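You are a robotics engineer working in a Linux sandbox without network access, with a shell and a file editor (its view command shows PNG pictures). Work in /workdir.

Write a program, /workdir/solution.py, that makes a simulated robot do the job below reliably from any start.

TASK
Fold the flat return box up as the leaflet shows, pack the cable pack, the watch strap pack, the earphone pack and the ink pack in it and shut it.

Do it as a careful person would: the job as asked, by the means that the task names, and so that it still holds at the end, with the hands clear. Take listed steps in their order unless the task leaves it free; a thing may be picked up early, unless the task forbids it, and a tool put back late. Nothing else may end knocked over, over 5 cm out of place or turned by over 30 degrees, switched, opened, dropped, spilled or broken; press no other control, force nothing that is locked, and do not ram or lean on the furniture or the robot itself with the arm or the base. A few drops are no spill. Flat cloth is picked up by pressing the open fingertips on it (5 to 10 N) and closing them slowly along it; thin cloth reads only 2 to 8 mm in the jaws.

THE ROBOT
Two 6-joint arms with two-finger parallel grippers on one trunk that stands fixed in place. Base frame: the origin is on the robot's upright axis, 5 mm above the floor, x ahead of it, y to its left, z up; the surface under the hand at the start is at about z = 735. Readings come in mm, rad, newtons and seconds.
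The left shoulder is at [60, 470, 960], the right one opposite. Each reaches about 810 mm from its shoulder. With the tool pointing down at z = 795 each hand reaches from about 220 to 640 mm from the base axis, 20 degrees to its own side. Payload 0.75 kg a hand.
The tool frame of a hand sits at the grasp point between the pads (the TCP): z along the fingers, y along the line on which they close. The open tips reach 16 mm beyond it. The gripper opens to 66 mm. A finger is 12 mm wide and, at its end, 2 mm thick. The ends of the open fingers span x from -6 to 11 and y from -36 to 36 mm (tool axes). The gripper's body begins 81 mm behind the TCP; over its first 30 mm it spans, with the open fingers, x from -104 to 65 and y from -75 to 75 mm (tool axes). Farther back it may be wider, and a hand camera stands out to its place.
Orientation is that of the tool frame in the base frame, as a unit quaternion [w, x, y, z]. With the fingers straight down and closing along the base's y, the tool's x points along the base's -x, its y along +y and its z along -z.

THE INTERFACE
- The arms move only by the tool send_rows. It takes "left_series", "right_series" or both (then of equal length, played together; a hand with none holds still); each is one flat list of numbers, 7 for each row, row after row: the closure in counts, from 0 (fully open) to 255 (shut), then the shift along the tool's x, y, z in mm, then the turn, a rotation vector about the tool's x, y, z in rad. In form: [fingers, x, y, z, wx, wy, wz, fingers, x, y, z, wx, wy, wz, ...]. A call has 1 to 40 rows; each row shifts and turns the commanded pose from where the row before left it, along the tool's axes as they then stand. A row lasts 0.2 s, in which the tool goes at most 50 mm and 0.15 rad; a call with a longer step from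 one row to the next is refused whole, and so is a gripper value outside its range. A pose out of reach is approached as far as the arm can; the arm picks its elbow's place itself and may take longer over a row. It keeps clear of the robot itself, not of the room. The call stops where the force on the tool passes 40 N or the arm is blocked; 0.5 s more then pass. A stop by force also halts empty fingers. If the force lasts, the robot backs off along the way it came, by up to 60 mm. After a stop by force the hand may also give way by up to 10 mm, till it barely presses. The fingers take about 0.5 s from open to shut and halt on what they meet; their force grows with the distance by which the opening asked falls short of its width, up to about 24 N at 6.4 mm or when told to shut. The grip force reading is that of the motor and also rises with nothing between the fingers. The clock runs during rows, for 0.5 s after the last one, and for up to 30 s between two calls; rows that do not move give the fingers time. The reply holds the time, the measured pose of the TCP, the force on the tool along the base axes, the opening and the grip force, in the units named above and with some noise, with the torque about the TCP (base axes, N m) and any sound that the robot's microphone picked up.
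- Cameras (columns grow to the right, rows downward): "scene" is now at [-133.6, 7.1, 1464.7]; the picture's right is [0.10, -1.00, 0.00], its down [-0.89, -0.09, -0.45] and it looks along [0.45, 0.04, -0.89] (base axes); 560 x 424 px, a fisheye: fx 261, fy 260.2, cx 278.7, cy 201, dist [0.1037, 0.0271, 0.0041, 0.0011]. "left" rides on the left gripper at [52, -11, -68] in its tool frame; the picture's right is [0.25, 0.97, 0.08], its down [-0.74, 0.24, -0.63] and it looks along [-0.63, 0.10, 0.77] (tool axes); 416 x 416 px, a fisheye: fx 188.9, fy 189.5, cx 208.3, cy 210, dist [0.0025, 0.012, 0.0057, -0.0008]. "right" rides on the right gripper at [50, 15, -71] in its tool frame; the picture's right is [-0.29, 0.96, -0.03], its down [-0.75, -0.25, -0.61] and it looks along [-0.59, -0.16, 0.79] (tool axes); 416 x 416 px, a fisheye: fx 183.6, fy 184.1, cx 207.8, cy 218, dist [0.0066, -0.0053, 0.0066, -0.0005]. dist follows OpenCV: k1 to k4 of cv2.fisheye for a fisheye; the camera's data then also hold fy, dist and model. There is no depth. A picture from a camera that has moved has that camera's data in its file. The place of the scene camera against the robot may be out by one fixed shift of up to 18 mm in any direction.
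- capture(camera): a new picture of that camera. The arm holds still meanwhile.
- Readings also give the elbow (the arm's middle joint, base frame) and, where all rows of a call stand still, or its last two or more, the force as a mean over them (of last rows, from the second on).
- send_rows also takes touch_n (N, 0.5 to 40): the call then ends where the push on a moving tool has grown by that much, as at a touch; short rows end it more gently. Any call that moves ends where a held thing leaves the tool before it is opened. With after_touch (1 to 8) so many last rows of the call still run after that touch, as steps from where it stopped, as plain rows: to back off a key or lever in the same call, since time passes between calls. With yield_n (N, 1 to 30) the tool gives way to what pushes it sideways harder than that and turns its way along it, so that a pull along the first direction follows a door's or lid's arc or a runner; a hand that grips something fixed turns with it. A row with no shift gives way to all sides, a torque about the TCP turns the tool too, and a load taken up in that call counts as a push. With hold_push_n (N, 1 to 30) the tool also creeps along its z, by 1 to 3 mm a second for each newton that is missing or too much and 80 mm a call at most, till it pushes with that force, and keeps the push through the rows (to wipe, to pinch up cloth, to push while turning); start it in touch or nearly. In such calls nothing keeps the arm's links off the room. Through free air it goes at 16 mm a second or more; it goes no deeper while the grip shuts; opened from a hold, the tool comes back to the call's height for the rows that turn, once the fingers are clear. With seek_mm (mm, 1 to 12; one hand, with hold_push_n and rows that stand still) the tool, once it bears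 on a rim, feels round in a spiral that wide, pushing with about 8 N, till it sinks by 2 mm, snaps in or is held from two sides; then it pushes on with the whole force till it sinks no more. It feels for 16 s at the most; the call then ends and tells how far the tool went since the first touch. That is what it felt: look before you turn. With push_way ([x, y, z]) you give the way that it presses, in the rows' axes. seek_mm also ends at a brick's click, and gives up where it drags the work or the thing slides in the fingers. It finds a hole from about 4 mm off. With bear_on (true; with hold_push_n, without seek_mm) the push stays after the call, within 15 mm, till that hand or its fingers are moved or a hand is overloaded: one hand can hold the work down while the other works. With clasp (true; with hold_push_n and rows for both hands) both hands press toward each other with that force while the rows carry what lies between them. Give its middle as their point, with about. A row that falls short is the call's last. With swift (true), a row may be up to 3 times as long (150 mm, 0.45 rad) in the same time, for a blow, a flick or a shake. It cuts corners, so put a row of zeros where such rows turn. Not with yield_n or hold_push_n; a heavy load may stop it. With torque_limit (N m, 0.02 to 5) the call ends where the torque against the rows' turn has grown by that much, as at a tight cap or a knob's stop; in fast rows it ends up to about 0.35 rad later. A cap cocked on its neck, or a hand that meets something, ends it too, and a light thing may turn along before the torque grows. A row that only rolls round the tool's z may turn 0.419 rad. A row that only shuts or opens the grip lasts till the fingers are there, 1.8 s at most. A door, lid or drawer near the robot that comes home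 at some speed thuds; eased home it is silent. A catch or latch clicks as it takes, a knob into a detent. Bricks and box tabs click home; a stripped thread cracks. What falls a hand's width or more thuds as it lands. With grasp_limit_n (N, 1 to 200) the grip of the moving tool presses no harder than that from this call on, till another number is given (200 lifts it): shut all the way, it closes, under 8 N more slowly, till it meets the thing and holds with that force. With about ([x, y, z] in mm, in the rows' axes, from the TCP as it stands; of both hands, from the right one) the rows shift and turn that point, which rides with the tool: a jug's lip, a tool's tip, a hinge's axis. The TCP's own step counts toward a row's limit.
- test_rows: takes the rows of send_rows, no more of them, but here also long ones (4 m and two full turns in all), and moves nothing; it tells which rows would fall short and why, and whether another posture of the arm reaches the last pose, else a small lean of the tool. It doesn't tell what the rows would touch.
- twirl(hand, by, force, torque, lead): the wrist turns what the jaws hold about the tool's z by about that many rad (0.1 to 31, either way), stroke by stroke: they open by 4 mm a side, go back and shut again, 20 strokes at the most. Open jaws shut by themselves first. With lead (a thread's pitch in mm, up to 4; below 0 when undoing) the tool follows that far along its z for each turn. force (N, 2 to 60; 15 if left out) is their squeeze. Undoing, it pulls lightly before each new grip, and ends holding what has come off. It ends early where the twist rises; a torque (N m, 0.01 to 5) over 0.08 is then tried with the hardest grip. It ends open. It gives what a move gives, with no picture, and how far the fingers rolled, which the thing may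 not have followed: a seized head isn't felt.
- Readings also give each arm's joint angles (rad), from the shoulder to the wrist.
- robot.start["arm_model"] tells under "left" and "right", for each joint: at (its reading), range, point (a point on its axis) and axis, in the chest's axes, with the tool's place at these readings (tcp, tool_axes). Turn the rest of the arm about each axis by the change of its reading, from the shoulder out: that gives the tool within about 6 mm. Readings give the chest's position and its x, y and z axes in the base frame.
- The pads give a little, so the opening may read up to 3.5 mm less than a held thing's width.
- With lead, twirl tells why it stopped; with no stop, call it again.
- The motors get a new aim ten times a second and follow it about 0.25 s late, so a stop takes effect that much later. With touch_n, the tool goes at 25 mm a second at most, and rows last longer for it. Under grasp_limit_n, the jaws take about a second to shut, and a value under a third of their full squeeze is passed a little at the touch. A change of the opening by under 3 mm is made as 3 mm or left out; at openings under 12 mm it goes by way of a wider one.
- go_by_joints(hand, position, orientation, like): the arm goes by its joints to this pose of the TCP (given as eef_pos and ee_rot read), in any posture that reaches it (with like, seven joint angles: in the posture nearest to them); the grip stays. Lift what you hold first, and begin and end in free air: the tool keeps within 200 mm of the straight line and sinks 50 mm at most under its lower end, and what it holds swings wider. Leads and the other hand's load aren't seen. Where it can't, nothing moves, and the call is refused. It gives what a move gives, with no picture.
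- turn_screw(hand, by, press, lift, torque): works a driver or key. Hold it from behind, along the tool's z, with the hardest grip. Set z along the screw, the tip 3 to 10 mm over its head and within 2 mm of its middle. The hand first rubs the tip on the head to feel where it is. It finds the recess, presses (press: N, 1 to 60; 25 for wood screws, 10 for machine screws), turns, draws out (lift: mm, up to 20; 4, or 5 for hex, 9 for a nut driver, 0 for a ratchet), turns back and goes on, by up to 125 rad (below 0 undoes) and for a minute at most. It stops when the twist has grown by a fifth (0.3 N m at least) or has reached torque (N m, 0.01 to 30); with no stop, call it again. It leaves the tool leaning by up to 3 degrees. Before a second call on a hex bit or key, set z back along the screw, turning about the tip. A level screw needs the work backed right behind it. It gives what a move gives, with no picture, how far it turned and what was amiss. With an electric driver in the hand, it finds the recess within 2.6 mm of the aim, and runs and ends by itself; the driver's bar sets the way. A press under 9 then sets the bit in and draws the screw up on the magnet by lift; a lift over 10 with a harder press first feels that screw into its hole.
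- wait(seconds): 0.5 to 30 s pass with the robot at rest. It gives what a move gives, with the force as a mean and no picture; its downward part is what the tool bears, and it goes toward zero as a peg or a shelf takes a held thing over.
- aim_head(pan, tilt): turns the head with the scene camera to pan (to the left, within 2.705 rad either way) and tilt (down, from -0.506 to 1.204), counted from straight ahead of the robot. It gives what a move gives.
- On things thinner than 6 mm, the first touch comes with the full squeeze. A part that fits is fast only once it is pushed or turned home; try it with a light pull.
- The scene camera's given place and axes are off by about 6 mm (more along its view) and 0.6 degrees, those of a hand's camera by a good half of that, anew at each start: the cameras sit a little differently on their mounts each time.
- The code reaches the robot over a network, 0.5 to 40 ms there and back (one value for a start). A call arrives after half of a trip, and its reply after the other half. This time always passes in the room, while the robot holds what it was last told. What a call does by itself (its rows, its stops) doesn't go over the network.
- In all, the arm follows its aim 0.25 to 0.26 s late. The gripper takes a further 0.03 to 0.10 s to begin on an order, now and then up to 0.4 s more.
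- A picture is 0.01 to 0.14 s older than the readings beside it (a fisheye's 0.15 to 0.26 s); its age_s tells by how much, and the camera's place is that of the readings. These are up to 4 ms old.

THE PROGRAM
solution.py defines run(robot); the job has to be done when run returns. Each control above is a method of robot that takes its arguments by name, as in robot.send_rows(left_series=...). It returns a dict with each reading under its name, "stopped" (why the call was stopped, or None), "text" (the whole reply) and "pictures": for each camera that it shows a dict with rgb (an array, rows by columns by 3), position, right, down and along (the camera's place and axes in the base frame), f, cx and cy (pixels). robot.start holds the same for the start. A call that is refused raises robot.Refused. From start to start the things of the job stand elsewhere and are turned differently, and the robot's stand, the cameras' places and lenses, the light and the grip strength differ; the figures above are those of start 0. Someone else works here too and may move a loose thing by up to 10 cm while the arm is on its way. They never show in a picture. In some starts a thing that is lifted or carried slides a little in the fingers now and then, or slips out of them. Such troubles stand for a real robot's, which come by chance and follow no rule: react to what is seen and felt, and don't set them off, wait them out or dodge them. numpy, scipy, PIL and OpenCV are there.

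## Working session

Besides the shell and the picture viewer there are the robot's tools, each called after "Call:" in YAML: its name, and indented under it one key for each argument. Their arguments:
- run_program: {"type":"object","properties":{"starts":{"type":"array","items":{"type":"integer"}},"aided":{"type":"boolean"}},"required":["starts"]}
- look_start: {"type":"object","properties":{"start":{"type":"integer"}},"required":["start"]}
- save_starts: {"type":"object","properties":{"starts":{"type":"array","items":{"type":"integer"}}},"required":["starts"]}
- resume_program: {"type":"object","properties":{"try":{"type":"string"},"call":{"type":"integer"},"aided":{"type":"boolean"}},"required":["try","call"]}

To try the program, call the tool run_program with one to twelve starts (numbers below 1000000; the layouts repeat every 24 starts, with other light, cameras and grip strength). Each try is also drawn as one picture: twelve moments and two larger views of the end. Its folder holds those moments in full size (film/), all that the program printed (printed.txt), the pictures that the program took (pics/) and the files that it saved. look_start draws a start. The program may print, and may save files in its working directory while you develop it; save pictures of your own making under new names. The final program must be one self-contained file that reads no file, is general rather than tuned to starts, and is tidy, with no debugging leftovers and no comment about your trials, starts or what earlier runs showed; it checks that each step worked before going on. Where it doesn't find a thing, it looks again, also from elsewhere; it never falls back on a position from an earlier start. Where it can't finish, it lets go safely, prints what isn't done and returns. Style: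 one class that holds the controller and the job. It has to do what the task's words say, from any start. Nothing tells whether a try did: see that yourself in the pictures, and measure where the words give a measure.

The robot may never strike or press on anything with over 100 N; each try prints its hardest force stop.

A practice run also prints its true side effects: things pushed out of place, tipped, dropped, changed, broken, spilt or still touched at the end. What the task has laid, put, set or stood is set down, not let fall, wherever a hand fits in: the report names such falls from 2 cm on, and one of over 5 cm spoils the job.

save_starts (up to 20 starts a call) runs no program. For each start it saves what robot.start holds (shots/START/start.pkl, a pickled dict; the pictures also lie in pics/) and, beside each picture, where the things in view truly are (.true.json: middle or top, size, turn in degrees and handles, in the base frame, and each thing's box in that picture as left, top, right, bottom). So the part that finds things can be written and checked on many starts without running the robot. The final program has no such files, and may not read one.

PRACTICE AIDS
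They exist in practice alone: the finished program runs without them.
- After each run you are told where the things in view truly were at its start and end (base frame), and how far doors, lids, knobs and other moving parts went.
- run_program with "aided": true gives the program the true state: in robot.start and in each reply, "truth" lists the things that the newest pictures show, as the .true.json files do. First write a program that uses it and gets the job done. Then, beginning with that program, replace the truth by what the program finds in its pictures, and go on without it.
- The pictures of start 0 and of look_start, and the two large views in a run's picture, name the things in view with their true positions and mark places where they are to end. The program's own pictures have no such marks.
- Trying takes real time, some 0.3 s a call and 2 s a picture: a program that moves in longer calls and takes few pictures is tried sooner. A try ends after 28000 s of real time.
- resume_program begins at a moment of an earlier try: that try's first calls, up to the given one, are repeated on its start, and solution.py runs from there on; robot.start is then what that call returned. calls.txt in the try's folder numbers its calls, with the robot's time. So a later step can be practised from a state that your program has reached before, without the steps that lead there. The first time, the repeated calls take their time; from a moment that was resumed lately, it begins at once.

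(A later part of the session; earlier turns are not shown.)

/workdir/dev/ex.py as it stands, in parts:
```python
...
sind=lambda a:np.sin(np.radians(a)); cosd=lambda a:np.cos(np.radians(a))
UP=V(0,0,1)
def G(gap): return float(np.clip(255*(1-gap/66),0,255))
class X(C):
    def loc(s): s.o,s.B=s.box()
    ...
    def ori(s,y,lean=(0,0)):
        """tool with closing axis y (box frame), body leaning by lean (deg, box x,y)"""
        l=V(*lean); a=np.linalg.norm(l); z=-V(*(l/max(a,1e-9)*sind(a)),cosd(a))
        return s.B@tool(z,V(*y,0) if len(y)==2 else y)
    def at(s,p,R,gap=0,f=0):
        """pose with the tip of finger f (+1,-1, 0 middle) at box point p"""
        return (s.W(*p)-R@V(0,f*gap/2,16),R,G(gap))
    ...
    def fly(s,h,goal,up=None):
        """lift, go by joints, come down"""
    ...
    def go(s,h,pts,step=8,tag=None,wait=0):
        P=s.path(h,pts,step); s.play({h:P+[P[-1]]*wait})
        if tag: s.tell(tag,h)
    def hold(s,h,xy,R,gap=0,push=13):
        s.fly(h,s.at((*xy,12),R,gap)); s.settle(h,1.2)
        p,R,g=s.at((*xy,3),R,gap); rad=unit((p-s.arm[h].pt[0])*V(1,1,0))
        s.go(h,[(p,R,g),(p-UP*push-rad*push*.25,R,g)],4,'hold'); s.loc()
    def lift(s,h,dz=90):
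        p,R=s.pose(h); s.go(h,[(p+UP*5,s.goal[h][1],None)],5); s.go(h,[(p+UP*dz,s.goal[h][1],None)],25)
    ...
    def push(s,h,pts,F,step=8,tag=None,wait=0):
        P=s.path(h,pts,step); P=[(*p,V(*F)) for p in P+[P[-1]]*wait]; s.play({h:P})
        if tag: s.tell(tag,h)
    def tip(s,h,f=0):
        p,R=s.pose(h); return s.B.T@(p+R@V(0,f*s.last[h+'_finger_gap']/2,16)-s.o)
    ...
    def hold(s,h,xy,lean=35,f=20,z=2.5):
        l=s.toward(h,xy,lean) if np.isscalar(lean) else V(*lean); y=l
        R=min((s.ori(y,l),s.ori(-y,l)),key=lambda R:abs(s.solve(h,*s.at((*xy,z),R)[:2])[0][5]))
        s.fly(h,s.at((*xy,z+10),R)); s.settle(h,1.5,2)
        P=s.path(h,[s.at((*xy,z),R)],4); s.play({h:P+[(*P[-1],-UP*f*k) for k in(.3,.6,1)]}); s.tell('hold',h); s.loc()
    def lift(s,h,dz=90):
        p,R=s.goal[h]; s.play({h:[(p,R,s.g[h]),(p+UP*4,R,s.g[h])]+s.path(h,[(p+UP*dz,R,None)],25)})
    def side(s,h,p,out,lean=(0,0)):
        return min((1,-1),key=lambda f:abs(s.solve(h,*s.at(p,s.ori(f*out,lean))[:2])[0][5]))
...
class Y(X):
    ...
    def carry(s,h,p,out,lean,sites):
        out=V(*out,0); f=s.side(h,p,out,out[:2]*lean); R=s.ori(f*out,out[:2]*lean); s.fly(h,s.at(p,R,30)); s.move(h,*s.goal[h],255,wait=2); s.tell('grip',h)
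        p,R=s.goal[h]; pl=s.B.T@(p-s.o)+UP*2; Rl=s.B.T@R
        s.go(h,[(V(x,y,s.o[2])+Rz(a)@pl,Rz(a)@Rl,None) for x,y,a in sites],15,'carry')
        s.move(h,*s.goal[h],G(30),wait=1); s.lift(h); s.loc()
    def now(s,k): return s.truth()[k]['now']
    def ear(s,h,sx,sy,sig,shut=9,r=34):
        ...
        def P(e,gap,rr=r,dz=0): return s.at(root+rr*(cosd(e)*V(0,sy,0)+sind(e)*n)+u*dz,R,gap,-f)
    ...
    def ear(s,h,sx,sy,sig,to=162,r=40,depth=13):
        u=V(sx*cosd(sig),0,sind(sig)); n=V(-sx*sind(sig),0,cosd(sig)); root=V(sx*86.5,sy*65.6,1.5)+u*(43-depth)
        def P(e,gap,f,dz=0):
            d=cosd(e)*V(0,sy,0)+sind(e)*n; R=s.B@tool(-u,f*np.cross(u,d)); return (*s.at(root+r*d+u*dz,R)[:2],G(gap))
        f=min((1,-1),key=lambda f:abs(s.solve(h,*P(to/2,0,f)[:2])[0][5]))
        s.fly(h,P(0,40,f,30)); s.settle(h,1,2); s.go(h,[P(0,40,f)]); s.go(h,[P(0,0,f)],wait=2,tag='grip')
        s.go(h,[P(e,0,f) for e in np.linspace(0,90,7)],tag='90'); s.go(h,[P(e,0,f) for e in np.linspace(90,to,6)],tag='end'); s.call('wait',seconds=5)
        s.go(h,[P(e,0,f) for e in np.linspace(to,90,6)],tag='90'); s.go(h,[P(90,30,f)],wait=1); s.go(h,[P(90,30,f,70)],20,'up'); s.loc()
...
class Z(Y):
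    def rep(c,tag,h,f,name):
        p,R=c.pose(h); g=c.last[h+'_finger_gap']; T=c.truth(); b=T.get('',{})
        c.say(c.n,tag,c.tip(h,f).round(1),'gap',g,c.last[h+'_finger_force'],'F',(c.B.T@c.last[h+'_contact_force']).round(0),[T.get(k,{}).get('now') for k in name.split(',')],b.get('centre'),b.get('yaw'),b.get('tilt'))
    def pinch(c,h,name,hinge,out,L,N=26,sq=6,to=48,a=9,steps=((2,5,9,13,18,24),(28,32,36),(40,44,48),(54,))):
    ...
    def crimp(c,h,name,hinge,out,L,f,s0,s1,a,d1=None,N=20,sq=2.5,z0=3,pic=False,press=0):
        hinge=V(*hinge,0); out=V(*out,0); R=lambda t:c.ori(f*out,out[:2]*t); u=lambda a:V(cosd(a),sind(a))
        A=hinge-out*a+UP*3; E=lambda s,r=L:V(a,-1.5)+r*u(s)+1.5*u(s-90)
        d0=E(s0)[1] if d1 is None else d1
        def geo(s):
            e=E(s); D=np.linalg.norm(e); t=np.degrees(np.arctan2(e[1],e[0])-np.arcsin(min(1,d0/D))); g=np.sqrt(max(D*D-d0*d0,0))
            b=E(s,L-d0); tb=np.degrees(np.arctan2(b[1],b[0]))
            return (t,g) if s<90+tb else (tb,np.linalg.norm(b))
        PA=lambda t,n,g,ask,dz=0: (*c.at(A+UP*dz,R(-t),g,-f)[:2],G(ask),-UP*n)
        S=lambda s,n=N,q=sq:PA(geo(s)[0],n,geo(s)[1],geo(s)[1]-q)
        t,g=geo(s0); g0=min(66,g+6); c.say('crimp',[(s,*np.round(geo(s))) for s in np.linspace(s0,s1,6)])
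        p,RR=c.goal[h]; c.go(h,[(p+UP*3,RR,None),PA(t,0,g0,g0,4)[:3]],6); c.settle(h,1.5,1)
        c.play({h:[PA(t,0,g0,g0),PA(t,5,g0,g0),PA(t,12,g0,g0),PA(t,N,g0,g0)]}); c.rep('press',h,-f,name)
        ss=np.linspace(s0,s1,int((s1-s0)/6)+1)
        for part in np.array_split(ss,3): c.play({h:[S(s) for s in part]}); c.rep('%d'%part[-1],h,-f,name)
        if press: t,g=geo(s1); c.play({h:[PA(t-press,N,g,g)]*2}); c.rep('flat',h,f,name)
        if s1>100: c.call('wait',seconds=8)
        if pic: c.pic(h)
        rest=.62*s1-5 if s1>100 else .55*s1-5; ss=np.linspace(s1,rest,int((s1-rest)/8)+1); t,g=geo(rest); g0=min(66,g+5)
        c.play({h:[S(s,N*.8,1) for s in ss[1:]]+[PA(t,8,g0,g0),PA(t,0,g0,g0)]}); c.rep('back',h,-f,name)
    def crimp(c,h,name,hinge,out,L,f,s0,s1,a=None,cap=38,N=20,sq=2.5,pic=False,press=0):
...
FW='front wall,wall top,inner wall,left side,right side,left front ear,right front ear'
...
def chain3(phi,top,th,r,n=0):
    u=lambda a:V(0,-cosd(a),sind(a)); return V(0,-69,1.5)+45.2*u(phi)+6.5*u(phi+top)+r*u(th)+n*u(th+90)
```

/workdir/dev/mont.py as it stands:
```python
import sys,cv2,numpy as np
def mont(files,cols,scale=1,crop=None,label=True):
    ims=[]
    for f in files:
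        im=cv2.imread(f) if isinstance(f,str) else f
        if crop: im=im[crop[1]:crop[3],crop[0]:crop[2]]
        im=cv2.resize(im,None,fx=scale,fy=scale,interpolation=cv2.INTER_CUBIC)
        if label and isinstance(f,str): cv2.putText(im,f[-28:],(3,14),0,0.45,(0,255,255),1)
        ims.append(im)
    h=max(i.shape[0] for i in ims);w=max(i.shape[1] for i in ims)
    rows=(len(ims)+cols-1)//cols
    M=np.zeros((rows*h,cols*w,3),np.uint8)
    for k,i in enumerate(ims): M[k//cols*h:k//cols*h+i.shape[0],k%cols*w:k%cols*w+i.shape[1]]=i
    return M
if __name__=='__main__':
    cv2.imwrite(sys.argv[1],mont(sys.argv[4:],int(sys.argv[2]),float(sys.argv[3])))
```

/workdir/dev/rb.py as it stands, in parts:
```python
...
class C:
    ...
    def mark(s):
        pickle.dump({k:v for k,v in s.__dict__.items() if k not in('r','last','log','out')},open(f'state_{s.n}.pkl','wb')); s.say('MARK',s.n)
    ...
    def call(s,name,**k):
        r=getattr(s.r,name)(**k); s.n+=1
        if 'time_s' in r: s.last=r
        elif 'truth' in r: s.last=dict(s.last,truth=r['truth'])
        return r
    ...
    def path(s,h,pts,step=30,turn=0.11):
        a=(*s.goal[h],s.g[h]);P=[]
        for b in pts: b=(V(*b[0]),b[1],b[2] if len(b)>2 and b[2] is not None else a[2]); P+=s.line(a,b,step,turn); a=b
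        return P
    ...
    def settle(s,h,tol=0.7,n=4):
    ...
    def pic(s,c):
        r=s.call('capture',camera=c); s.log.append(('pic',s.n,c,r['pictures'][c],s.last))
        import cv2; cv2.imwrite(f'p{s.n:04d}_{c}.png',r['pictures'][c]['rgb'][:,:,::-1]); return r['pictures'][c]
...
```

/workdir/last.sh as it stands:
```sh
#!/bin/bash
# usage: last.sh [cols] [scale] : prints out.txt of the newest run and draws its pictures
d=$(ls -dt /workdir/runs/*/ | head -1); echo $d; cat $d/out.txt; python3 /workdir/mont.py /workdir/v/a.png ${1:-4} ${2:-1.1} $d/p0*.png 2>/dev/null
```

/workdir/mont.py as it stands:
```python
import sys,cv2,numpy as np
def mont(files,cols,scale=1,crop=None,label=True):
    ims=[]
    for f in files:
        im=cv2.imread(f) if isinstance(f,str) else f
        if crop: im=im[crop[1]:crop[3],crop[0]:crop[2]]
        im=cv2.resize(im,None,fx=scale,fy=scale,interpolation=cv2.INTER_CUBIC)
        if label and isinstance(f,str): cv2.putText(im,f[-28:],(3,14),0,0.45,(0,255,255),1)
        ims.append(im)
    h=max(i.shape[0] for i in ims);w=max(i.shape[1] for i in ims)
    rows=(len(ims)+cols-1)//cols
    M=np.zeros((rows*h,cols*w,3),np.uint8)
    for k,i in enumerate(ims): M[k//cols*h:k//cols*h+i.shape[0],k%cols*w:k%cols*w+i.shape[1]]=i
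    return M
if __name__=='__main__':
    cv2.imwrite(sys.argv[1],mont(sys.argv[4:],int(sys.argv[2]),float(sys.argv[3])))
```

```bash
cd /workdir && ./last.sh 4 1
```

```text
/workdir/runs/051_start4/
189 (21, 12) [  1.3 -64.3  21.5] gap 12.6 7.3 F [3. 1. 0.] [90.5, 47.1, 122.7, None, 87.5, 89.9, 89.9] [370.0, -311.0, 736.0] 10.0 0
MARK 189
   >> stopped in row 4 (right hand): the held thing left the tool; the commanded pose is now the measured one
190 (12, 12) [ -1.  -65.9  13.7] gap 12.6 2.9 F [2. 1. 0.] [90.4, 53.0, 120.3, None, 87.6, 89.9, 89.9] [369.0, -312.0, 736.0] 10.0 0
MARK 190
191 (12, 0) [  3.1 -66.7  13.8] gap 8.1 31.3 F [ 2. -0. -0.] [90.6, 57.2, 122.0, None, 87.7, 90.0, 90.0] [371.0, -311.0, 736.0] 11.0 0
MARK 191
192 (7, 0) [  3.4 -67.   13.3] gap 8.1 31.8 F [-7. -1. 16.] [90.6, 58.3, 121.0, None, 87.7, 90.0, 90.0] [371.0, -311.0, 736.0] 11.0 0
MARK 192
193 (9, 13) [  2.2 -67.3  11.4] gap 11.8 5.5 F [ 3.  0. -3.] [90.5, 52.7, 121.5, None, 87.5, 89.9, 89.9] [371.0, -313.0, 736.0] 11.0 0
MARK 193
194 (9, 20) [  2.6 -66.8  12. ] gap 20.2 1.5 F [ 3. -1. -1.] [89.5, 47.0, 115.2, None, 87.4, 89.6, 89.6] [372.0, -316.0, 736.0] 11.0 0
MARK 194
```

```bash
cd /workdir && cat > solution.py <<'EOF'
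import sys; sys.path.insert(0,'/workdir/dev')
from ex import *
def run(robot):
    c=Z(robot,state=('046_start4',127)); h='right'; c.pic('scene'); c.loc()
    c.lift('left',20); c.hold('left',(-20,135),42,14); c.pic(h); c.loc(); c.mark()
    a=(h,FW,(0,-117.5),(0,-1),46.5); f=c.pinch(*a); c.pic(h); c.loc(); c.mark()
    out=V(0,-1,0); R=lambda t:c.ori(f*out,out[:2]*t); B=lambda y,z,t,g=22:c.at((0,y,z),R(t),g,f)
    p,RR=c.goal[h]; c.go(h,[(p+UP*8,RR,G(60)),B(-174,26,0,40),B(-170,15,40),B(-160,5,45)]); c.settle(h,1,2)
    c.go(h,[B(-160,3,45),B(-146,3,45)],4); c.rep('under',h,f,FW)
    c.go(h,[B(-144,15,52),B(-142,25,62),B(-105,25,62)],5); c.rep('deep',h,f,FW); c.pic(h); c.mark()
    c.go(h,[B(-105,27,62,6),B(-105,28,62,0)],wait=1); c.rep('shut',h,f,FW)
    u=lambda a:out*cosd(a)+UP*sind(a); P=lambda a:c.at(V(0,-69,1.5)+37*u(a),R(90-a))
    for A in((40,50),(60,70),(80,90)): c.go(h,[P(a) for a in A],6); c.rep(A[-1],h,0,FW)
    c.call('wait',seconds=5); c.mark(); z=c.tip(h)[2]
    T=lambda t,g:(*c.at((0,-67,z),R(-t),g,-f)[:2],G(0))
    for A in((10,20),(30,40),(50,)): c.go(h,[T(t,3+(46.7-z)*sind(t)) for t in A],6); c.rep(A[-1],h,-f,FW)
    c.pic(h); c.mark()
EOF
```

```text
(no output)
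```

Call:
resume_program:
  try: "046_start4"
  call: 127
  aided: true

```text
start 4: the program ran to its end; ended at 299 s after 32 calls; force stops 0; side effects: flat box front is still touched; flat box roll is still touched; flat box inner is still touched; flat box lid is still touched; picture: runs/052_start4/film.png
truly, at the start (base frame, mm): flat return box middle [315.0, -120.0, 736.0], turned -89.0 degrees; cable pack middle [302.0, 94.0, 747.0], turned -144.0 degrees; flat return box inside top [317.0, -120.0, 737.0], turned -89.0 degrees; watch strap pack middle [304.0, 173.0, 747.0], turned -143.0 degrees; earphone pack middle [401.0, 96.0, 748.0], turned 105.0 degrees; ink pack middle [413.0, 186.0, 748.0], turned 105.0 degrees; flat return box back wall middle [407.0, -119.0, 736.0], turned to -0.0 degrees (shut 90.0, open 0.0); flat return box right side middle [317.0, -229.0, 736.0], turned to 0.0 degrees (shut 90.0, open 0.0); flat return box front wall middle [223.0, -121.0, 736.0], turned to -0.0 degrees (shut 90.0, open 0.0); flat return box left side middle [314.0, -11.0, 736.0], turned to 0.0 degrees (shut 90.0, open 0.0); flat return box wall top middle [198.0, -122.0, 736.0], turned to -0.0 degrees (shut 90.0, open 0.0); flat return box right back ear middle [408.0, -227.0, 736.0], turned to 0.0 degrees (shut 90.0, open 0.0); flat return box right front ear middle [223.0, -230.0, 736.0], turned to -0.0 degrees (shut 90.0, open 0.0); flat return box left back ear middle [405.0, -10.0, 736.0], turned to 0.0 degrees (shut 90.0, open 0.0); flat return box inner wall middle [172.0, -122.0, 736.0], turned to 0.0 degrees (shut 90.0, open 0.0); flat return box left front ear middle [219.0, -12.0, 736.0], turned to -0.0 degrees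 (shut 90.0, open 0.0)
truly, at the end (base frame, mm): flat return box middle [372.0, -309.0, 742.0], turned 11.0 degrees; cable pack middle [302.0, 94.0, 747.0], turned -144.0 degrees; flat return box inside top [372.0, -307.0, 743.0], turned 11.0 degrees; watch strap pack middle [304.0, 173.0, 747.0], turned -143.0 degrees; earphone pack middle [401.0, 96.0, 748.0], turned 105.0 degrees; ink pack middle [413.0, 186.0, 748.0], turned 105.0 degrees; flat return box wall top middle [382.0, -356.0, 790.0], turned to 15.9 degrees (shut 90.0, open 0.0); flat return box inner wall middle [378.0, -336.0, 806.0], turned to 13.5 degrees (shut 90.0, open 0.0); flat return box front wall middle [384.0, -367.0, 767.0], turned to 110.2 degrees (shut 90.0, open 0.0); flat return box lid middle [338.0, -134.0, 736.0], turned to 1.1 degrees (shut 90.0, open 0.0); flat return box back wall middle [355.0, -219.0, 736.0], turned to 3.0 degrees (shut 90.0, open 0.0); flat return box left front ear middle [295.0, -363.0, 771.0], turned to 152.9 degrees (shut 90.0, open 0.0); flat return box left lid wing middle [240.0, -151.0, 736.0], turned to 0.3 degrees (shut 90.0, open 0.0); flat return box left back ear middle [258.0, -237.0, 754.0], turned to -2.7 degrees (shut 90.0, open 0.0); flat return box left side middle [277.0, -326.0, 762.0], turned to 61.1 degrees (shut 90.0, open 0.0); flat return box right side middle [468.0, -288.0, 762.0], turned to 61.2 degrees (shut 90.0, open 0.0)
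truly, parts that move: flat return box back wall turns from 90 (shut) to 0 (open) degrees: -0 at the start, -0 to 4 on the way, 3 at the end; flat return box right side turns from 90 (shut) to 0 (open) degrees: 0 at the start, 0 to 78.9 on the way, 61.2 at the end; flat return box front wall turns from 90 (shut) to 0 (open) degrees: -0 at the start, -0.2 to 110.2 on the way, 110.2 at the end; flat return box left side turns from 90 (shut) to 0 (open) degrees: 0 at the start, 0 to 80 on the way, 61.1 at the end; flat return box wall top turns from 90 (shut) to 0 (open) degrees: -0 at the start, -0.9 to 15.9 on the way, 15.9 at the end; flat return box right back ear turns from 90 (shut) to 0 (open) degrees: 0 at the start, -6.3 to 0 on the way, -6.3 at the end; flat return box right front ear turns from 90 (shut) to 0 (open) degrees: -0 at the start, -0 to 153.5 on the way, 153.4 at the end; flat return box left back ear turns from 90 (shut) to 0 (open) degrees: 0 at the start, -4 to 0 on the way, -2.7 at the end
```

```bash
cd /workdir && ./last.sh 4 1
```

```text
/workdir/runs/052_start4/
unreachable left [ 317.06 -206.16  748.31] 20.9 [ 1.21  1.21  0.71 -0.02  0.39  0.04]
unreachable left [ 317.06 -206.16  752.31] 14.0 [ 1.21  1.21  0.72 -0.02  0.4   0.04]
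132 hold err [ 1.1 -0.2  0.4] F [1.8, -3.7, 12.0] gap 0.0 box [370.0, -310.0, 736.0] 11.0 0 lbe=-4 lfe=90 ls=80 rbe=-6 rs=79
MARK 133
137 in [  -1.  -163.6    0.6] gap 56.0 0.6 F [ 3. -2. -3.] [0.0, -0.0, -0.0, None, None, 89.6, 89.9] [370.0, -310.0, 736.0] 11.0 0
138 press [  -2.9 -164.1   -0.7] gap 56.3 0.9 F [ 4. -4.  0.] [-0.0, 0.0, -0.0, None, None, 89.6, 89.9] [370.0, -310.0, 736.0] 11.0 0
139 close [  -2.7 -163.6   -0.8] gap 54.0 15.9 F [  0. -11.  26.] [-0.1, 0.3, -0.3, None, None, 89.6, 89.9] [370.0, -310.0, 736.0] 11.0 0
140 24 [  -2.8 -160.6   17.6] gap 51.8 9.0 F [-2. -9. 25.] [-0.1, 11.7, 11.7, None, None, 89.6, 89.9] [370.0, -310.0, 736.0] 11.0 0
141 36 [  -2.7 -156.2   26.4] gap 51.0 5.7 F [-0. -9. 29.] [-0.1, 15.1, 20.9, None, None, 89.6, 89.9] [370.0, -310.0, 736.0] 11.0 0
142 48 [  -5.2 -153.3   31.7] gap 45.6 0.0 F [  0. -12.  26.] [-0.2, 1.6, 13.8, None, None, 89.6, 89.9] [369.0, -310.0, 736.0] 10.0 0
143 open [  -2.7 -163.9   19.7] gap 56.8 0.0 F [ 3.  1. -2.] [-0.0, 1.4, 13.8, None, None, 89.6, 89.9] [369.0, -310.0, 736.0] 10.0 0
MARK 144
148 under [  -0.7 -147.9    2.9] gap 21.3 0.6 F [ 3. -2. -3.] [0.8, 1.9, 14.3, None, None, 89.6, 89.9] [369.0, -310.0, 737.0] 10.0 1
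149 deep [  -2.5 -104.3   24.8] gap 21.3 0.3 F [ 3. -1. -4.] [1.5, 2.0, 14.4, None, None, 89.6, 89.9] [369.0, -309.0, 749.0] 10.0 8
MARK 150
151 shut [ -1.6 -99.2  26.6] gap 2.2 32.9 F [-4.  6.  3.] [19.8, -0.3, 12.0, None, None, 89.6, 89.9] [369.0, -309.0, 743.0] 10.0 5
152 50 [ -1.7 -91.5  30.7] gap 2.0 33.3 F [ 4. -0. -2.] [45.2, -0.3, 11.0, None, None, 89.6, 89.9] [370.0, -310.0, 739.0] 10.0 2
153 70 [ -1.1 -81.3  36. ] gap 2.0 33.6 F [ 2. -1. -2.] [66.5, -0.7, 10.4, None, None, 89.6, 89.9] [370.0, -310.0, 738.0] 10.0 2
154 90 [  0.8 -68.9  39.3] gap 2.0 32.9 F [-2. -0. -3.] [87.0, -0.9, 10.0, None, None, 89.6, 89.9] [371.0, -309.0, 739.0] 11.0 2
MARK 155
156 20 [  1.7 -60.6  40.3] gap 2.8 33.5 F [-6.  2.  2.] [99.0, 1.1, 10.8, 71.1, None, 128.7, 142.9] [372.0, -309.0, 740.0] 11.0 3
157 40 [  2.6 -56.6  41.4] gap 5.3 33.2 F [-5.  5.  3.] [105.5, 11.4, 12.9, 67.4, None, 149.4, 152.6] [372.0, -309.0, 741.0] 11.0 4
158 50 [  2.9 -53.8  40.5] gap 6.4 33.4 F [-5.  5.  4.] [110.2, 15.9, 13.5, 61.2, None, 153.0, 153.5] [372.0, -309.0, 742.0] 11.0 4
MARK 159
```

```bash
cd /workdir && cat > solution.py <<'EOF'
import sys; sys.path.insert(0,'/workdir/dev')
from ex import *
def run(robot):
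    c=Z(robot,state=('052_start4',150)); h='right'; c.pic(h)
    out=V(0,-1,0); f=np.sign((c.B.T@c.goal[h][1][:,1])@out); R=lambda t:c.ori(f*out,out[:2]*t); B=lambda y,z,t,g=22:c.at((0,y,z),R(t),g,f)
    c.go(h,[B(-107,27,62,6),B(-108,27,62,0)],wait=1); c.rep('shut',h,f,FW)
    u=lambda a:out*cosd(a)+UP*sind(a); P=lambda a:c.at(V(0,-69,1.5)+38*u(a),R(90-a))
    c.push(h,[P(a) for a in (40,50)],-UP*3,6); c.rep(50,h,0,FW); A=c.tip(h,-f); c.mark()
    T=lambda t,g:c.at(A,R(40-t),g,-f)
    for A_ in((10,20),(30,40),(50,60),(70,)): c.push(h,[T(t,3+7*sind(t)) for t in A_],c.B@u(-40)*3,6); c.rep(A_[-1],h,-f,FW)
    c.call('wait',seconds=3); c.mark()
    c.go(h,[T(40,10),T(35,20)]); p,RR=c.goal[h]; c.go(h,[(p-RR[:,2]*70,RR,None)],15); c.rep('out',h,-f,FW); c.mark()
EOF
```

```text
(no output)
```

Call:
resume_program:
  try: "052_start4"
  call: 150
  aided: true

```text
start 4: the program ran to its end; ended at 300 s after 10 calls; force stops 0; side effects: flat box lid is still touched; picture: runs/053_start4/film.png
truly, at the start (base frame, mm): flat return box middle [315.0, -120.0, 736.0], turned -89.0 degrees; cable pack middle [302.0, 94.0, 747.0], turned -144.0 degrees; flat return box inside top [317.0, -120.0, 737.0], turned -89.0 degrees; watch strap pack middle [304.0, 173.0, 747.0], turned -143.0 degrees; earphone pack middle [401.0, 96.0, 748.0], turned 105.0 degrees; ink pack middle [413.0, 186.0, 748.0], turned 105.0 degrees; flat return box back wall middle [407.0, -119.0, 736.0], turned to -0.0 degrees (shut 90.0, open 0.0); flat return box right side middle [317.0, -229.0, 736.0], turned to 0.0 degrees (shut 90.0, open 0.0); flat return box front wall middle [223.0, -121.0, 736.0], turned to -0.0 degrees (shut 90.0, open 0.0); flat return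 box left side middle [314.0, -11.0, 736.0], turned to 0.0 degrees (shut 90.0, open 0.0); flat return box wall top middle [198.0, -122.0, 736.0], turned to -0.0 degrees (shut 90.0, open 0.0); flat return box right back ear middle [408.0, -227.0, 736.0], turned to 0.0 degrees (shut 90.0, open 0.0); flat return box right front ear middle [223.0, -230.0, 736.0], turned to -0.0 degrees (shut 90.0, open 0.0); flat return box left back ear middle [405.0, -10.0, 736.0], turned to 0.0 degrees (shut 90.0, open 0.0); flat return box inner wall middle [172.0, -122.0, 736.0], turned to 0.0 degrees (shut 90.0, open 0.0); flat return box left front ear middle [219.0, -12.0, 736.0], turned to -0.0 degrees (shut 90.0, open 0.0)
truly, at the end (base frame, mm): flat return box middle [371.0, -311.0, 736.0], turned 11.0 degrees; cable pack middle [302.0, 94.0, 747.0], turned -144.0 degrees; flat return box inside top [371.0, -309.0, 737.0], turned 11.0 degrees; watch strap pack middle [304.0, 173.0, 747.0], turned -143.0 degrees; earphone pack middle [401.0, 96.0, 748.0], turned 105.0 degrees; ink pack middle [413.0, 186.0, 748.0], turned 105.0 degrees; flat return box lid middle [338.0, -136.0, 736.0], turned to 0.1 degrees (shut 90.0, open 0.0); flat return box back wall middle [354.0, -221.0, 736.0], turned to -0.1 degrees (shut 90.0, open 0.0); flat return box inner wall middle [393.0, -427.0, 789.0], turned to 15.8 degrees (shut 90.0, open 0.0); flat return box left lid wing middle [240.0, -152.0, 736.0], turned to 0.3 degrees (shut 90.0, open 0.0); flat return box wall top middle [391.0, -416.0, 766.0], turned to 14.4 degrees (shut 90.0, open 0.0); flat return box left back ear middle [263.0, -239.0, 758.0], turned to -4.0 degrees (shut 90.0, open 0.0); flat return box front wall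 middle [388.0, -397.0, 750.0], turned to 37.1 degrees (shut 90.0, open 0.0); flat return box left front ear middle [322.0, -387.0, 763.0], turned to 89.6 degrees (shut 90.0, open 0.0); flat return box lid flap middle [322.0, -55.0, 736.0], turned to 0.0 degrees (shut 90.0, open 0.0); flat return box right front ear middle [445.0, -364.0, 764.0], turned to 89.9 degrees (shut 90.0, open 0.0)
truly, parts that move: flat return box back wall turns from 90 (shut) to 0 (open) degrees: -0 at the start, -0.1 to 4 on the way, -0.1 at the end; flat return box right side turns from 90 (shut) to 0 (open) degrees: 0 at the start, 0 to 78.9 on the way, 78.9 at the end; flat return box front wall turns from 90 (shut) to 0 (open) degrees: -0 at the start, -0.2 to 70 on the way, 37.1 at the end; flat return box left side turns from 90 (shut) to 0 (open) degrees: 0 at the start, 0 to 80 on the way, 80 at the end; flat return box wall top turns from 90 (shut) to 0 (open) degrees: -0 at the start, -0.3 to 30.8 on the way, 14.4 at the end; flat return box right back ear turns from 90 (shut) to 0 (open) degrees: 0 at the start, -6.3 to 0 on the way, -6.3 at the end; flat return box right front ear turns from 90 (shut) to 0 (open) degrees: -0 at the start, -0 to 89.9 on the way, 89.9 at the end; flat return box left back ear turns from 90 (shut) to 0 (open) degrees: 0 at the start, -4 to 0 on the way, -4 at the end
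```

```bash
cd /workdir && ./last.sh 4 1
```

```text
/workdir/runs/053_start4/
152 shut [ -2.1 -99.6  26.6] gap 2.2 33.2 F [-4.  7.  2.] [19.1, -0.1, 12.1, None, None, 89.6, 89.9] [369.0, -309.0, 743.0] 10.0 5
153 50 [ -2.6 -92.1  29.4] gap 2.0 32.9 F [ 5. -0. -1.] [45.8, -0.3, 11.0, None, None, 89.6, 89.9] [369.0, -310.0, 738.0] 10.0 2
MARK 153
154 20 [ -3.1 -87.   29.5] gap 5.3 20.5 F [ 3.  5. -2.] [51.5, 9.5, 12.2, None, None, 89.6, 89.9] [369.0, -310.0, 738.0] 10.0 2
155 40 [ -3.1 -83.9  30.4] gap 8.7 18.2 F [ 3.  8. -2.] [60.1, 13.0, 17.3, None, None, 89.6, 89.9] [369.0, -310.0, 737.0] 10.0 1
156 60 [ -0.9 -84.   30.5] gap 12.0 19.5 F [-4.  6.  2.] [63.0, 23.0, 20.2, None, None, 89.6, 89.9] [370.0, -311.0, 736.0] 10.0 0
157 70 [ -0.4 -80.6  31.9] gap 11.8 18.4 F [-8.  6. 10.] [70.0, 30.7, 17.3, None, None, 89.6, 89.9] [370.0, -311.0, 736.0] 11.0 0
MARK 158
160 out [ -1.8 -99.  102.6] gap 20.2 0.0 F [-1. -0. -3.] [37.1, 14.4, 15.8, None, None, 89.6, 89.9] [371.0, -311.0, 736.0] 11.0 0
MARK 160
```

```bash
cd /workdir && cat > solution.py <<'EOF'
import sys; sys.path.insert(0,'/workdir/dev')
from ex import *
def run(robot):
    c=Z(robot,state=('053_start4',160)); h='right'; c.pic('scene'); c.loc()
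    out=V(0,-1,0); f=np.sign((c.B.T@c.goal[h][1][:,1])@out); R=lambda t:c.ori(f*out,out[:2]*t)
    def S(phi,top,th,w=None,r=28,n=None):
        p=chain3(phi,top,th,r,n or (-2.5 if th<170 else -1.5)); return c.at(p,R(np.clip(115-th,0,45)),p[1]+70.5+w if w is not None else np.clip((th-90)*.6,0,46),-f)
    c.go(h,[S(37,14,67,r=70,n=-8)],15); c.settle(h,1,2); c.go(h,[S(37,14,67,n=-8)]); c.rep('at',h,-f,FW)
    for P in([(40,16,72),(50,20,90),(60,22,104)],[(70,25,120),(80,28,135),(88,32,150)],[(90,40,165),(90,47,180,12)],[(90,55,195,10),(90,62,210,7)],[(90,68,222,3),(90,75,235,0)],[(90,80,247,-2)],[(90,85,258,-3)],[(90,90,270,-4)]):
        c.go(h,[S(*p) for p in P],4); c.rep(P[-1],h,-f,FW); c.mark()
    c.go(h,[(*c.goal[h],255)],wait=1); c.rep('shut',h,-f,FW); c.pic(h); c.mark()
    c.go(h,[(*c.goal[h],G(30))],wait=1); c.rep('open',h,-f,FW); c.mark()
EOF
```

```text
(no output)
```

Call:
resume_program:
  try: "053_start4"
  call: 160
  aided: true

```text
start 4: the program ran to its end; ended at 322 s after 16 calls; force stops 4, the hardest at 50 N; side effects: flat box inner is still touched; picture: runs/054_start4/film.png
truly, at the start (base frame, mm): flat return box middle [315.0, -120.0, 736.0], turned -89.0 degrees; cable pack middle [302.0, 94.0, 747.0], turned -144.0 degrees; flat return box inside top [317.0, -120.0, 737.0], turned -89.0 degrees; watch strap pack middle [304.0, 173.0, 747.0], turned -143.0 degrees; earphone pack middle [401.0, 96.0, 748.0], turned 105.0 degrees; ink pack middle [413.0, 186.0, 748.0], turned 105.0 degrees; flat return box back wall middle [407.0, -119.0, 736.0], turned to -0.0 degrees (shut 90.0, open 0.0); flat return box right side middle [317.0, -229.0, 736.0], turned to 0.0 degrees (shut 90.0, open 0.0);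 flat return box front wall middle [223.0, -121.0, 736.0], turned to -0.0 degrees (shut 90.0, open 0.0); flat return box left side middle [314.0, -11.0, 736.0], turned to 0.0 degrees (shut 90.0, open 0.0); flat return box wall top middle [198.0, -122.0, 736.0], turned to -0.0 degrees (shut 90.0, open 0.0); flat return box right back ear middle [408.0, -227.0, 736.0], turned to 0.0 degrees (shut 90.0, open 0.0); flat return box right front ear middle [223.0, -230.0, 736.0], turned to -0.0 degrees (shut 90.0, open 0.0); flat return box left back ear middle [405.0, -10.0, 736.0], turned to 0.0 degrees (shut 90.0, open 0.0); flat return box inner wall middle [172.0, -122.0, 736.0], turned to 0.0 degrees (shut 90.0, open 0.0); flat return box left front ear middle [219.0, -12.0, 736.0], turned to -0.0 degrees (shut 90.0, open 0.0)
truly, at the end (base frame, mm): flat return box middle [373.0, -309.0, 736.0], turned 11.0 degrees; cable pack middle [302.0, 94.0, 747.0], turned -144.0 degrees; flat return box inside top [372.0, -307.0, 737.0], turned 11.0 degrees; watch strap pack middle [304.0, 173.0, 747.0], turned -143.0 degrees; earphone pack middle [401.0, 96.0, 748.0], turned 105.0 degrees; ink pack middle [413.0, 186.0, 748.0], turned 105.0 degrees; flat return box wall top middle [386.0, -377.0, 784.0], turned to 25.8 degrees (shut 90.0, open 0.0); flat return box inner wall middle [382.0, -356.0, 778.0], turned to 91.4 degrees (shut 90.0, open 0.0); flat return box front wall middle [386.0, -378.0, 759.0], turned to 88.2 degrees (shut 90.0, open 0.0); flat return box lid middle [339.0, -134.0, 736.0], turned to 0.0 degrees (shut 90.0, open 0.0); flat return box back wall middle [355.0, -219.0, 736.0], turned to -0.0 degrees (shut 90.0, open 0.0); flat return box right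 front ear middle [446.0, -362.0, 762.0], turned to 89.4 degrees (shut 90.0, open 0.0); flat return box left front ear middle [325.0, -386.0, 762.0], turned to 89.4 degrees (shut 90.0, open 0.0); flat return box left lid wing middle [241.0, -150.0, 736.0], turned to 0.3 degrees (shut 90.0, open 0.0); flat return box left back ear middle [266.0, -237.0, 758.0], turned to -4.0 degrees (shut 90.0, open 0.0); flat return box right side middle [461.0, -292.0, 758.0], turned to 81.9 degrees (shut 90.0, open 0.0)
truly, parts that move: flat return box back wall turns from 90 (shut) to 0 (open) degrees: -0 at the start, -0.1 to 4 on the way, -0 at the end; flat return box right side turns from 90 (shut) to 0 (open) degrees: 0 at the start, 0 to 82.6 on the way, 81.9 at the end; flat return box front wall turns from 90 (shut) to 0 (open) degrees: -0 at the start, -0 to 92.8 on the way, 88.2 at the end; flat return box left side turns from 90 (shut) to 0 (open) degrees: 0 at the start, 0 to 0 on the way, 0 at the end; flat return box wall top turns from 90 (shut) to 0 (open) degrees: -0 at the start, -0.3 to 38.2 on the way, 25.8 at the end; flat return box right back ear turns from 90 (shut) to 0 (open) degrees: 0 at the start, -6.3 to 0 on the way, -6.3 at the end; flat return box right front ear turns from 90 (shut) to 0 (open) degrees: -0 at the start, -0 to 103.8 on the way, 89.4 at the end; flat return box left back ear turns from 90 (shut) to 0 (open) degrees: 0 at the start, -4 to 0 on the way, -4 at the end
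```

```bash
cd /workdir && ./last.sh 4 1 | grep -v MARK
```

```text
/workdir/runs/054_start4/
165 at [  -0.7 -126.5   55.5] gap 0.0 25.8 F [ 1. -0.  2.] [37.1, 14.4, 15.8, None, None, 89.6, 89.9] [371.0, -311.0, 736.0] 11.0 0
166 (60, 22, 104) [  1.7 -89.5  77.5] gap 9.0 0.0 F [ 4. -1. -2.] [61.8, 18.2, 19.2, None, None, 89.6, 89.9] [371.0, -311.0, 738.0] 11.0 1
167 (88, 32, 150) [  3.2 -48.2  72.1] gap 35.6 0.1 F [-1. -2.  3.] [91.2, 22.4, 23.3, None, None, 94.3, 94.0] [371.0, -311.0, 736.0] 11.0 0
168 (90, 47, 180, 12) [  3.4 -37.4  58. ] gap 44.8 0.1 F [-0. -1.  8.] [92.8, 38.2, 36.9, None, None, 105.3, 103.8] [371.0, -311.0, 736.0] 11.0 0
169 (90, 62, 210, 7) [  3.7 -37.6  49.2] gap 38.6 0.1 F [-9. -2. 28.] [92.3, 30.6, 64.3, None, 80.9, 103.7, 101.7] [371.0, -311.0, 736.0] 11.0 0
   >> stopped in row 4 (right hand): the force on the tool passed its limit at 43 N (the readings are from after the stop); the commanded pose is now the measured one
170 (90, 75, 235, 0) [  3.5 -36.2  46.7] gap 38.6 0.0 F [ 1. -1.  2.] [91.6, 27.2, 73.7, None, 82.0, 100.1, 100.0] [371.0, -311.0, 736.0] 11.0 0
   >> stopped in row 7 (right hand): the force on the tool passed its limit at 50 N (the readings are from after the stop); the commanded pose is now the measured one
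171 (90, 80, 247, -2) [  4.4 -44.5  44.9] gap 24.9 3.0 F [-1. -1.  4.] [88.9, 29.4, 83.3, None, 81.8, 90.8, 90.9] [371.0, -310.0, 736.0] 11.0 0
   >> stopped in row 6 (right hand): the force on the tool passed its limit at 46 N (the readings are from after the stop); the commanded pose is now the measured one
172 (90, 85, 258, -3) [  6.4 -43.9  44.9] gap 27.7 0.9 F [-0. -1. 10.] [86.5, 28.9, 84.4, None, 82.1, 88.9, 88.9] [373.0, -309.0, 736.0] 11.0 0
   >> stopped in row 5 (right hand): the force on the tool passed its limit at 46 N (the readings are from after the stop); the commanded pose is now the measured one
173 (90, 90, 270, -4) [  6.5 -50.6  45.3] gap 19.3 7.1 F [ 1. -0.  4.] [88.2, 26.6, 92.9, None, 82.3, 89.4, 89.4] [373.0, -309.0, 736.0] 11.0 0
174 shut [  6.6 -54.1  45.4] gap 14.3 33.0 F [-4. -1.  9.] [89.4, 21.6, 102.8, None, 82.6, 90.2, 90.2] [373.0, -309.0, 736.0] 11.0 0
176 open [  7.1 -46.6  43.9] gap 30.2 0.1 F [-2.  0.  4.] [88.2, 25.8, 91.4, None, 81.9, 89.4, 89.4] [373.0, -309.0, 736.0] 11.0 0
```

```bash
cd /workdir && cat >> dev/ex.py <<'EOF'
def front1(c,h='right'):
    a=(h,FW,(0,-117.5),(0,-1),46.5)
    for k in range(3):
        f=c.pinch(*a,to=40); c.pic(h); c.loc()
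        if c.now('inner wall')+c.now('wall top')>10: break
    out=V(0,-1,0); R=lambda t:c.ori(f*out,out[:2]*t); B=lambda y,z,t,g=22:c.at((0,y,z),R(t),g,f)
    p,RR=c.goal[h]; c.go(h,[(p+UP*8,RR,G(60)),B(-174,26,0,40),B(-170,15,40),B(-162,5,45)]); c.settle(h,1,2)
    c.go(h,[B(-162,3,45),B(-146,3,45)],4); c.rep('under',h,f,FW)
    c.go(h,[B(-144,15,52),B(-142,25,62),B(-108,25,62)],5); c.rep('deep',h,f,FW); c.mark()
    c.go(h,[B(-108,27,62,6),B(-108,27,62,0)],wait=1); c.rep('shut',h,f,FW)
    u=lambda a:out*cosd(a)+UP*sind(a); P=lambda a:c.at(V(0,-69,1.5)+38*u(a),R(90-a))
    c.push(h,[P(a) for a in (40,50)],-UP*3,6); c.rep(50,h,0,FW); A=c.tip(h,-f); c.mark()
    T=lambda t,g:c.at(A,R(40-t),g,-f)
    for A_ in((10,20,30,40),(50,60,70)): c.push(h,[T(t,3+7*sind(t)) for t in A_],c.B@u(-40)*3,6); c.rep(A_[-1],h,-f,FW)
    c.call('wait',seconds=3); c.mark()
    c.go(h,[T(40,10),T(35,20)]); p,RR=c.goal[h]; c.go(h,[(p-RR[:,2]*70,RR,None)],15); c.rep('out',h,-f,FW); c.mark()
def front2(c,h='right',ph=87,r0=28):
    out=V(0,-1,0); f=np.sign((c.B.T@c.goal[h][1][:,1])@out); R=lambda t:c.ori(f*out,out[:2]*t)
    def S(phi,top,th,w=None,r=r0,n=None):
        p=chain3(phi,top,th,r,n or (-2.5 if th<170 else -1.5)); return c.at(p,R(np.clip(115-th,0,45)),p[1]+70.5+w if w is not None else np.clip((th-90)*.6,0,46),-f)
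    c.go(h,[S(37,14,67,r=70,n=-8)],15); c.settle(h,1,2); c.go(h,[S(37,14,67,n=-8)]); c.rep('at',h,-f,FW)
    for P in([(40,16,72),(50,20,90),(60,22,104),(70,25,120),(78,28,135),(ph-4,32,150)],[(ph-2,40,165),(ph,47,180,12)],[(ph,55,195,10),(ph,62,210,7)],[(ph,68,222,4),(88,75,235,1)],[(89,80,247,-1)],[(90,85,258,-3)],[(90,90,270,-4)]):
        c.go(h,[S(*p) for p in P],4); c.rep(P[-1],h,-f,FW); c.mark()
        if c.last['stopped']: return
    c.go(h,[(*c.goal[h],255)],wait=1); c.rep('shut',h,-f,FW); c.pic(h); c.mark()
    c.go(h,[(*c.goal[h],G(30))],wait=1); c.rep('open',h,-f,FW); c.mark()
EOF
sed -i "s/if s1>100: c.call('wait',seconds=8)/if s1>136: c.call('wait',seconds=12)/" dev/ex.py
cat > solution.py <<'EOF'
import sys; sys.path.insert(0,'/workdir/dev')
from ex import *
def run(robot):
    c=Z(robot,state=('043_start4',68)); h='right'; c.pic('scene'); c.loc()
    for nm,sx in(('left side',-1),('right side',1)):
        a=(h,nm,(86.5*sx,20),(sx,0),45); f=c.side(h,V(86.5*sx,20,0),V(sx,0,0))
        c.fly(h,c.at((43*sx,20,8),c.ori((f*sx,0)),66,-f))
        c.crimp(*a,f,70,154,46,N=24); c.loc(); c.lift(h)
    c.carry(h,V(87,0,25),(1,0),0,[(365,-310,10)]); c.pic('scene'); c.loc(); c.mark()
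    c.hold('left',(-20,135),42,14)
    for nm,sx in(('left side',-1),('right side',1)):
        c.ear(h,sx,-1,86,152); c.pic(h)
    c.pic('scene'); c.loc(); c.mark()
    front1(c); c.pic(h); c.loc(); front2(c)
EOF
```

```text
(no output)
```

Call:
resume_program:
  try: "043_start4"
  call: 68
  aided: true

```text
start 4: the program ran to its end; ended at 316 s after 96 calls; force stops 1, the hardest at 44 N; side effects: flat box lid is still touched; picture: runs/055_start4/film.png
truly, at the start (base frame, mm): flat return box middle [315.0, -120.0, 736.0], turned -89.0 degrees; cable pack middle [302.0, 94.0, 747.0], turned -144.0 degrees; flat return box inside top [317.0, -120.0, 737.0], turned -89.0 degrees; watch strap pack middle [304.0, 173.0, 747.0], turned -143.0 degrees; earphone pack middle [401.0, 96.0, 748.0], turned 105.0 degrees; ink pack middle [413.0, 186.0, 748.0], turned 105.0 degrees; flat return box back wall middle [407.0, -119.0, 736.0], turned to -0.0 degrees (shut 90.0, open 0.0); flat return box right side middle [317.0, -229.0, 736.0], turned to 0.0 degrees (shut 90.0, open 0.0); flat return box front wall middle [223.0, -121.0, 736.0], turned to -0.0 degrees (shut 90.0, open 0.0); flat return box left side middle [314.0, -11.0, 736.0], turned to 0.0 degrees (shut 90.0, open 0.0); flat return box wall top middle [198.0, -122.0, 736.0], turned to -0.0 degrees (shut 90.0, open 0.0); flat return box right back ear middle [408.0, -227.0, 736.0], turned to 0.0 degrees (shut 90.0, open 0.0); flat return box right front ear middle [223.0, -230.0, 736.0], turned to -0.0 degrees (shut 90.0, open 0.0); flat return box left back ear middle [405.0, -10.0, 736.0], turned to 0.0 degrees (shut 90.0, open 0.0); flat return box inner wall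 middle [172.0, -122.0, 736.0], turned to 0.0 degrees (shut 90.0, open 0.0); flat return box left front ear middle [219.0, -12.0, 736.0], turned to -0.0 degrees (shut 90.0, open 0.0)
truly, at the end (base frame, mm): flat return box middle [371.0, -311.0, 736.0], turned 11.0 degrees; cable pack middle [302.0, 94.0, 747.0], turned -144.0 degrees; flat return box inside top [371.0, -310.0, 737.0], turned 11.0 degrees; watch strap pack middle [304.0, 173.0, 747.0], turned -143.0 degrees; earphone pack middle [401.0, 96.0, 748.0], turned 105.0 degrees; ink pack middle [413.0, 186.0, 748.0], turned 105.0 degrees; flat return box front wall middle [388.0, -400.0, 745.0], turned to 23.4 degrees (shut 90.0, open 0.0); flat return box lid middle [338.0, -136.0, 736.0], turned to 0.3 degrees (shut 90.0, open 0.0); flat return box wall top middle [392.0, -422.0, 756.0], turned to 23.1 degrees (shut 90.0, open 0.0); flat return box right front ear middle [442.0, -365.0, 760.0], turned to 88.7 degrees (shut 90.0, open 0.0); flat return box back wall middle [354.0, -221.0, 736.0], turned to -0.3 degrees (shut 90.0, open 0.0); flat return box left front ear middle [325.0, -388.0, 760.0], turned to 88.6 degrees (shut 90.0, open 0.0); flat return box inner wall middle [395.0, -436.0, 777.0], turned to 9.9 degrees (shut 90.0, open 0.0); flat return box left lid wing middle [240.0, -152.0, 736.0], turned to 0.3 degrees (shut 90.0, open 0.0); flat return box left back ear middle [263.0, -239.0, 758.0], turned to -10.5 degrees (shut 90.0, open 0.0); flat return box right side middle [458.0, -295.0, 759.0], turned to 85.8 degrees (shut 90.0, open 0.0)
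truly, parts that move: flat return box back wall turns from 90 (shut) to 0 (open) degrees: -0 at the start, -2 to 4.4 on the way, -0.3 at the end; flat return box right side turns from 90 (shut) to 0 (open) degrees: 0 at the start, 0 to 150 on the way, 85.8 at the end; flat return box front wall turns from 90 (shut) to 0 (open) degrees: -0 at the start, -0 to 54 on the way, 23.4 at the end; flat return box left side turns from 90 (shut) to 0 (open) degrees: 0 at the start, 0 to 147 on the way, 86.2 at the end; flat return box wall top turns from 90 (shut) to 0 (open) degrees: -0 at the start, -0 to 46.7 on the way, 23.1 at the end; flat return box right back ear turns from 90 (shut) to 0 (open) degrees: 0 at the start, -34.9 to 0 on the way, -15 at the end; flat return box right front ear turns from 90 (shut) to 0 (open) degrees: -0 at the start, -34.3 to 152.1 on the way, 88.7 at the end; flat return box left back ear turns from 90 (shut) to 0 (open) degrees: 0 at the start, -25.9 to 0.1 on the way, -10.5 at the end
```

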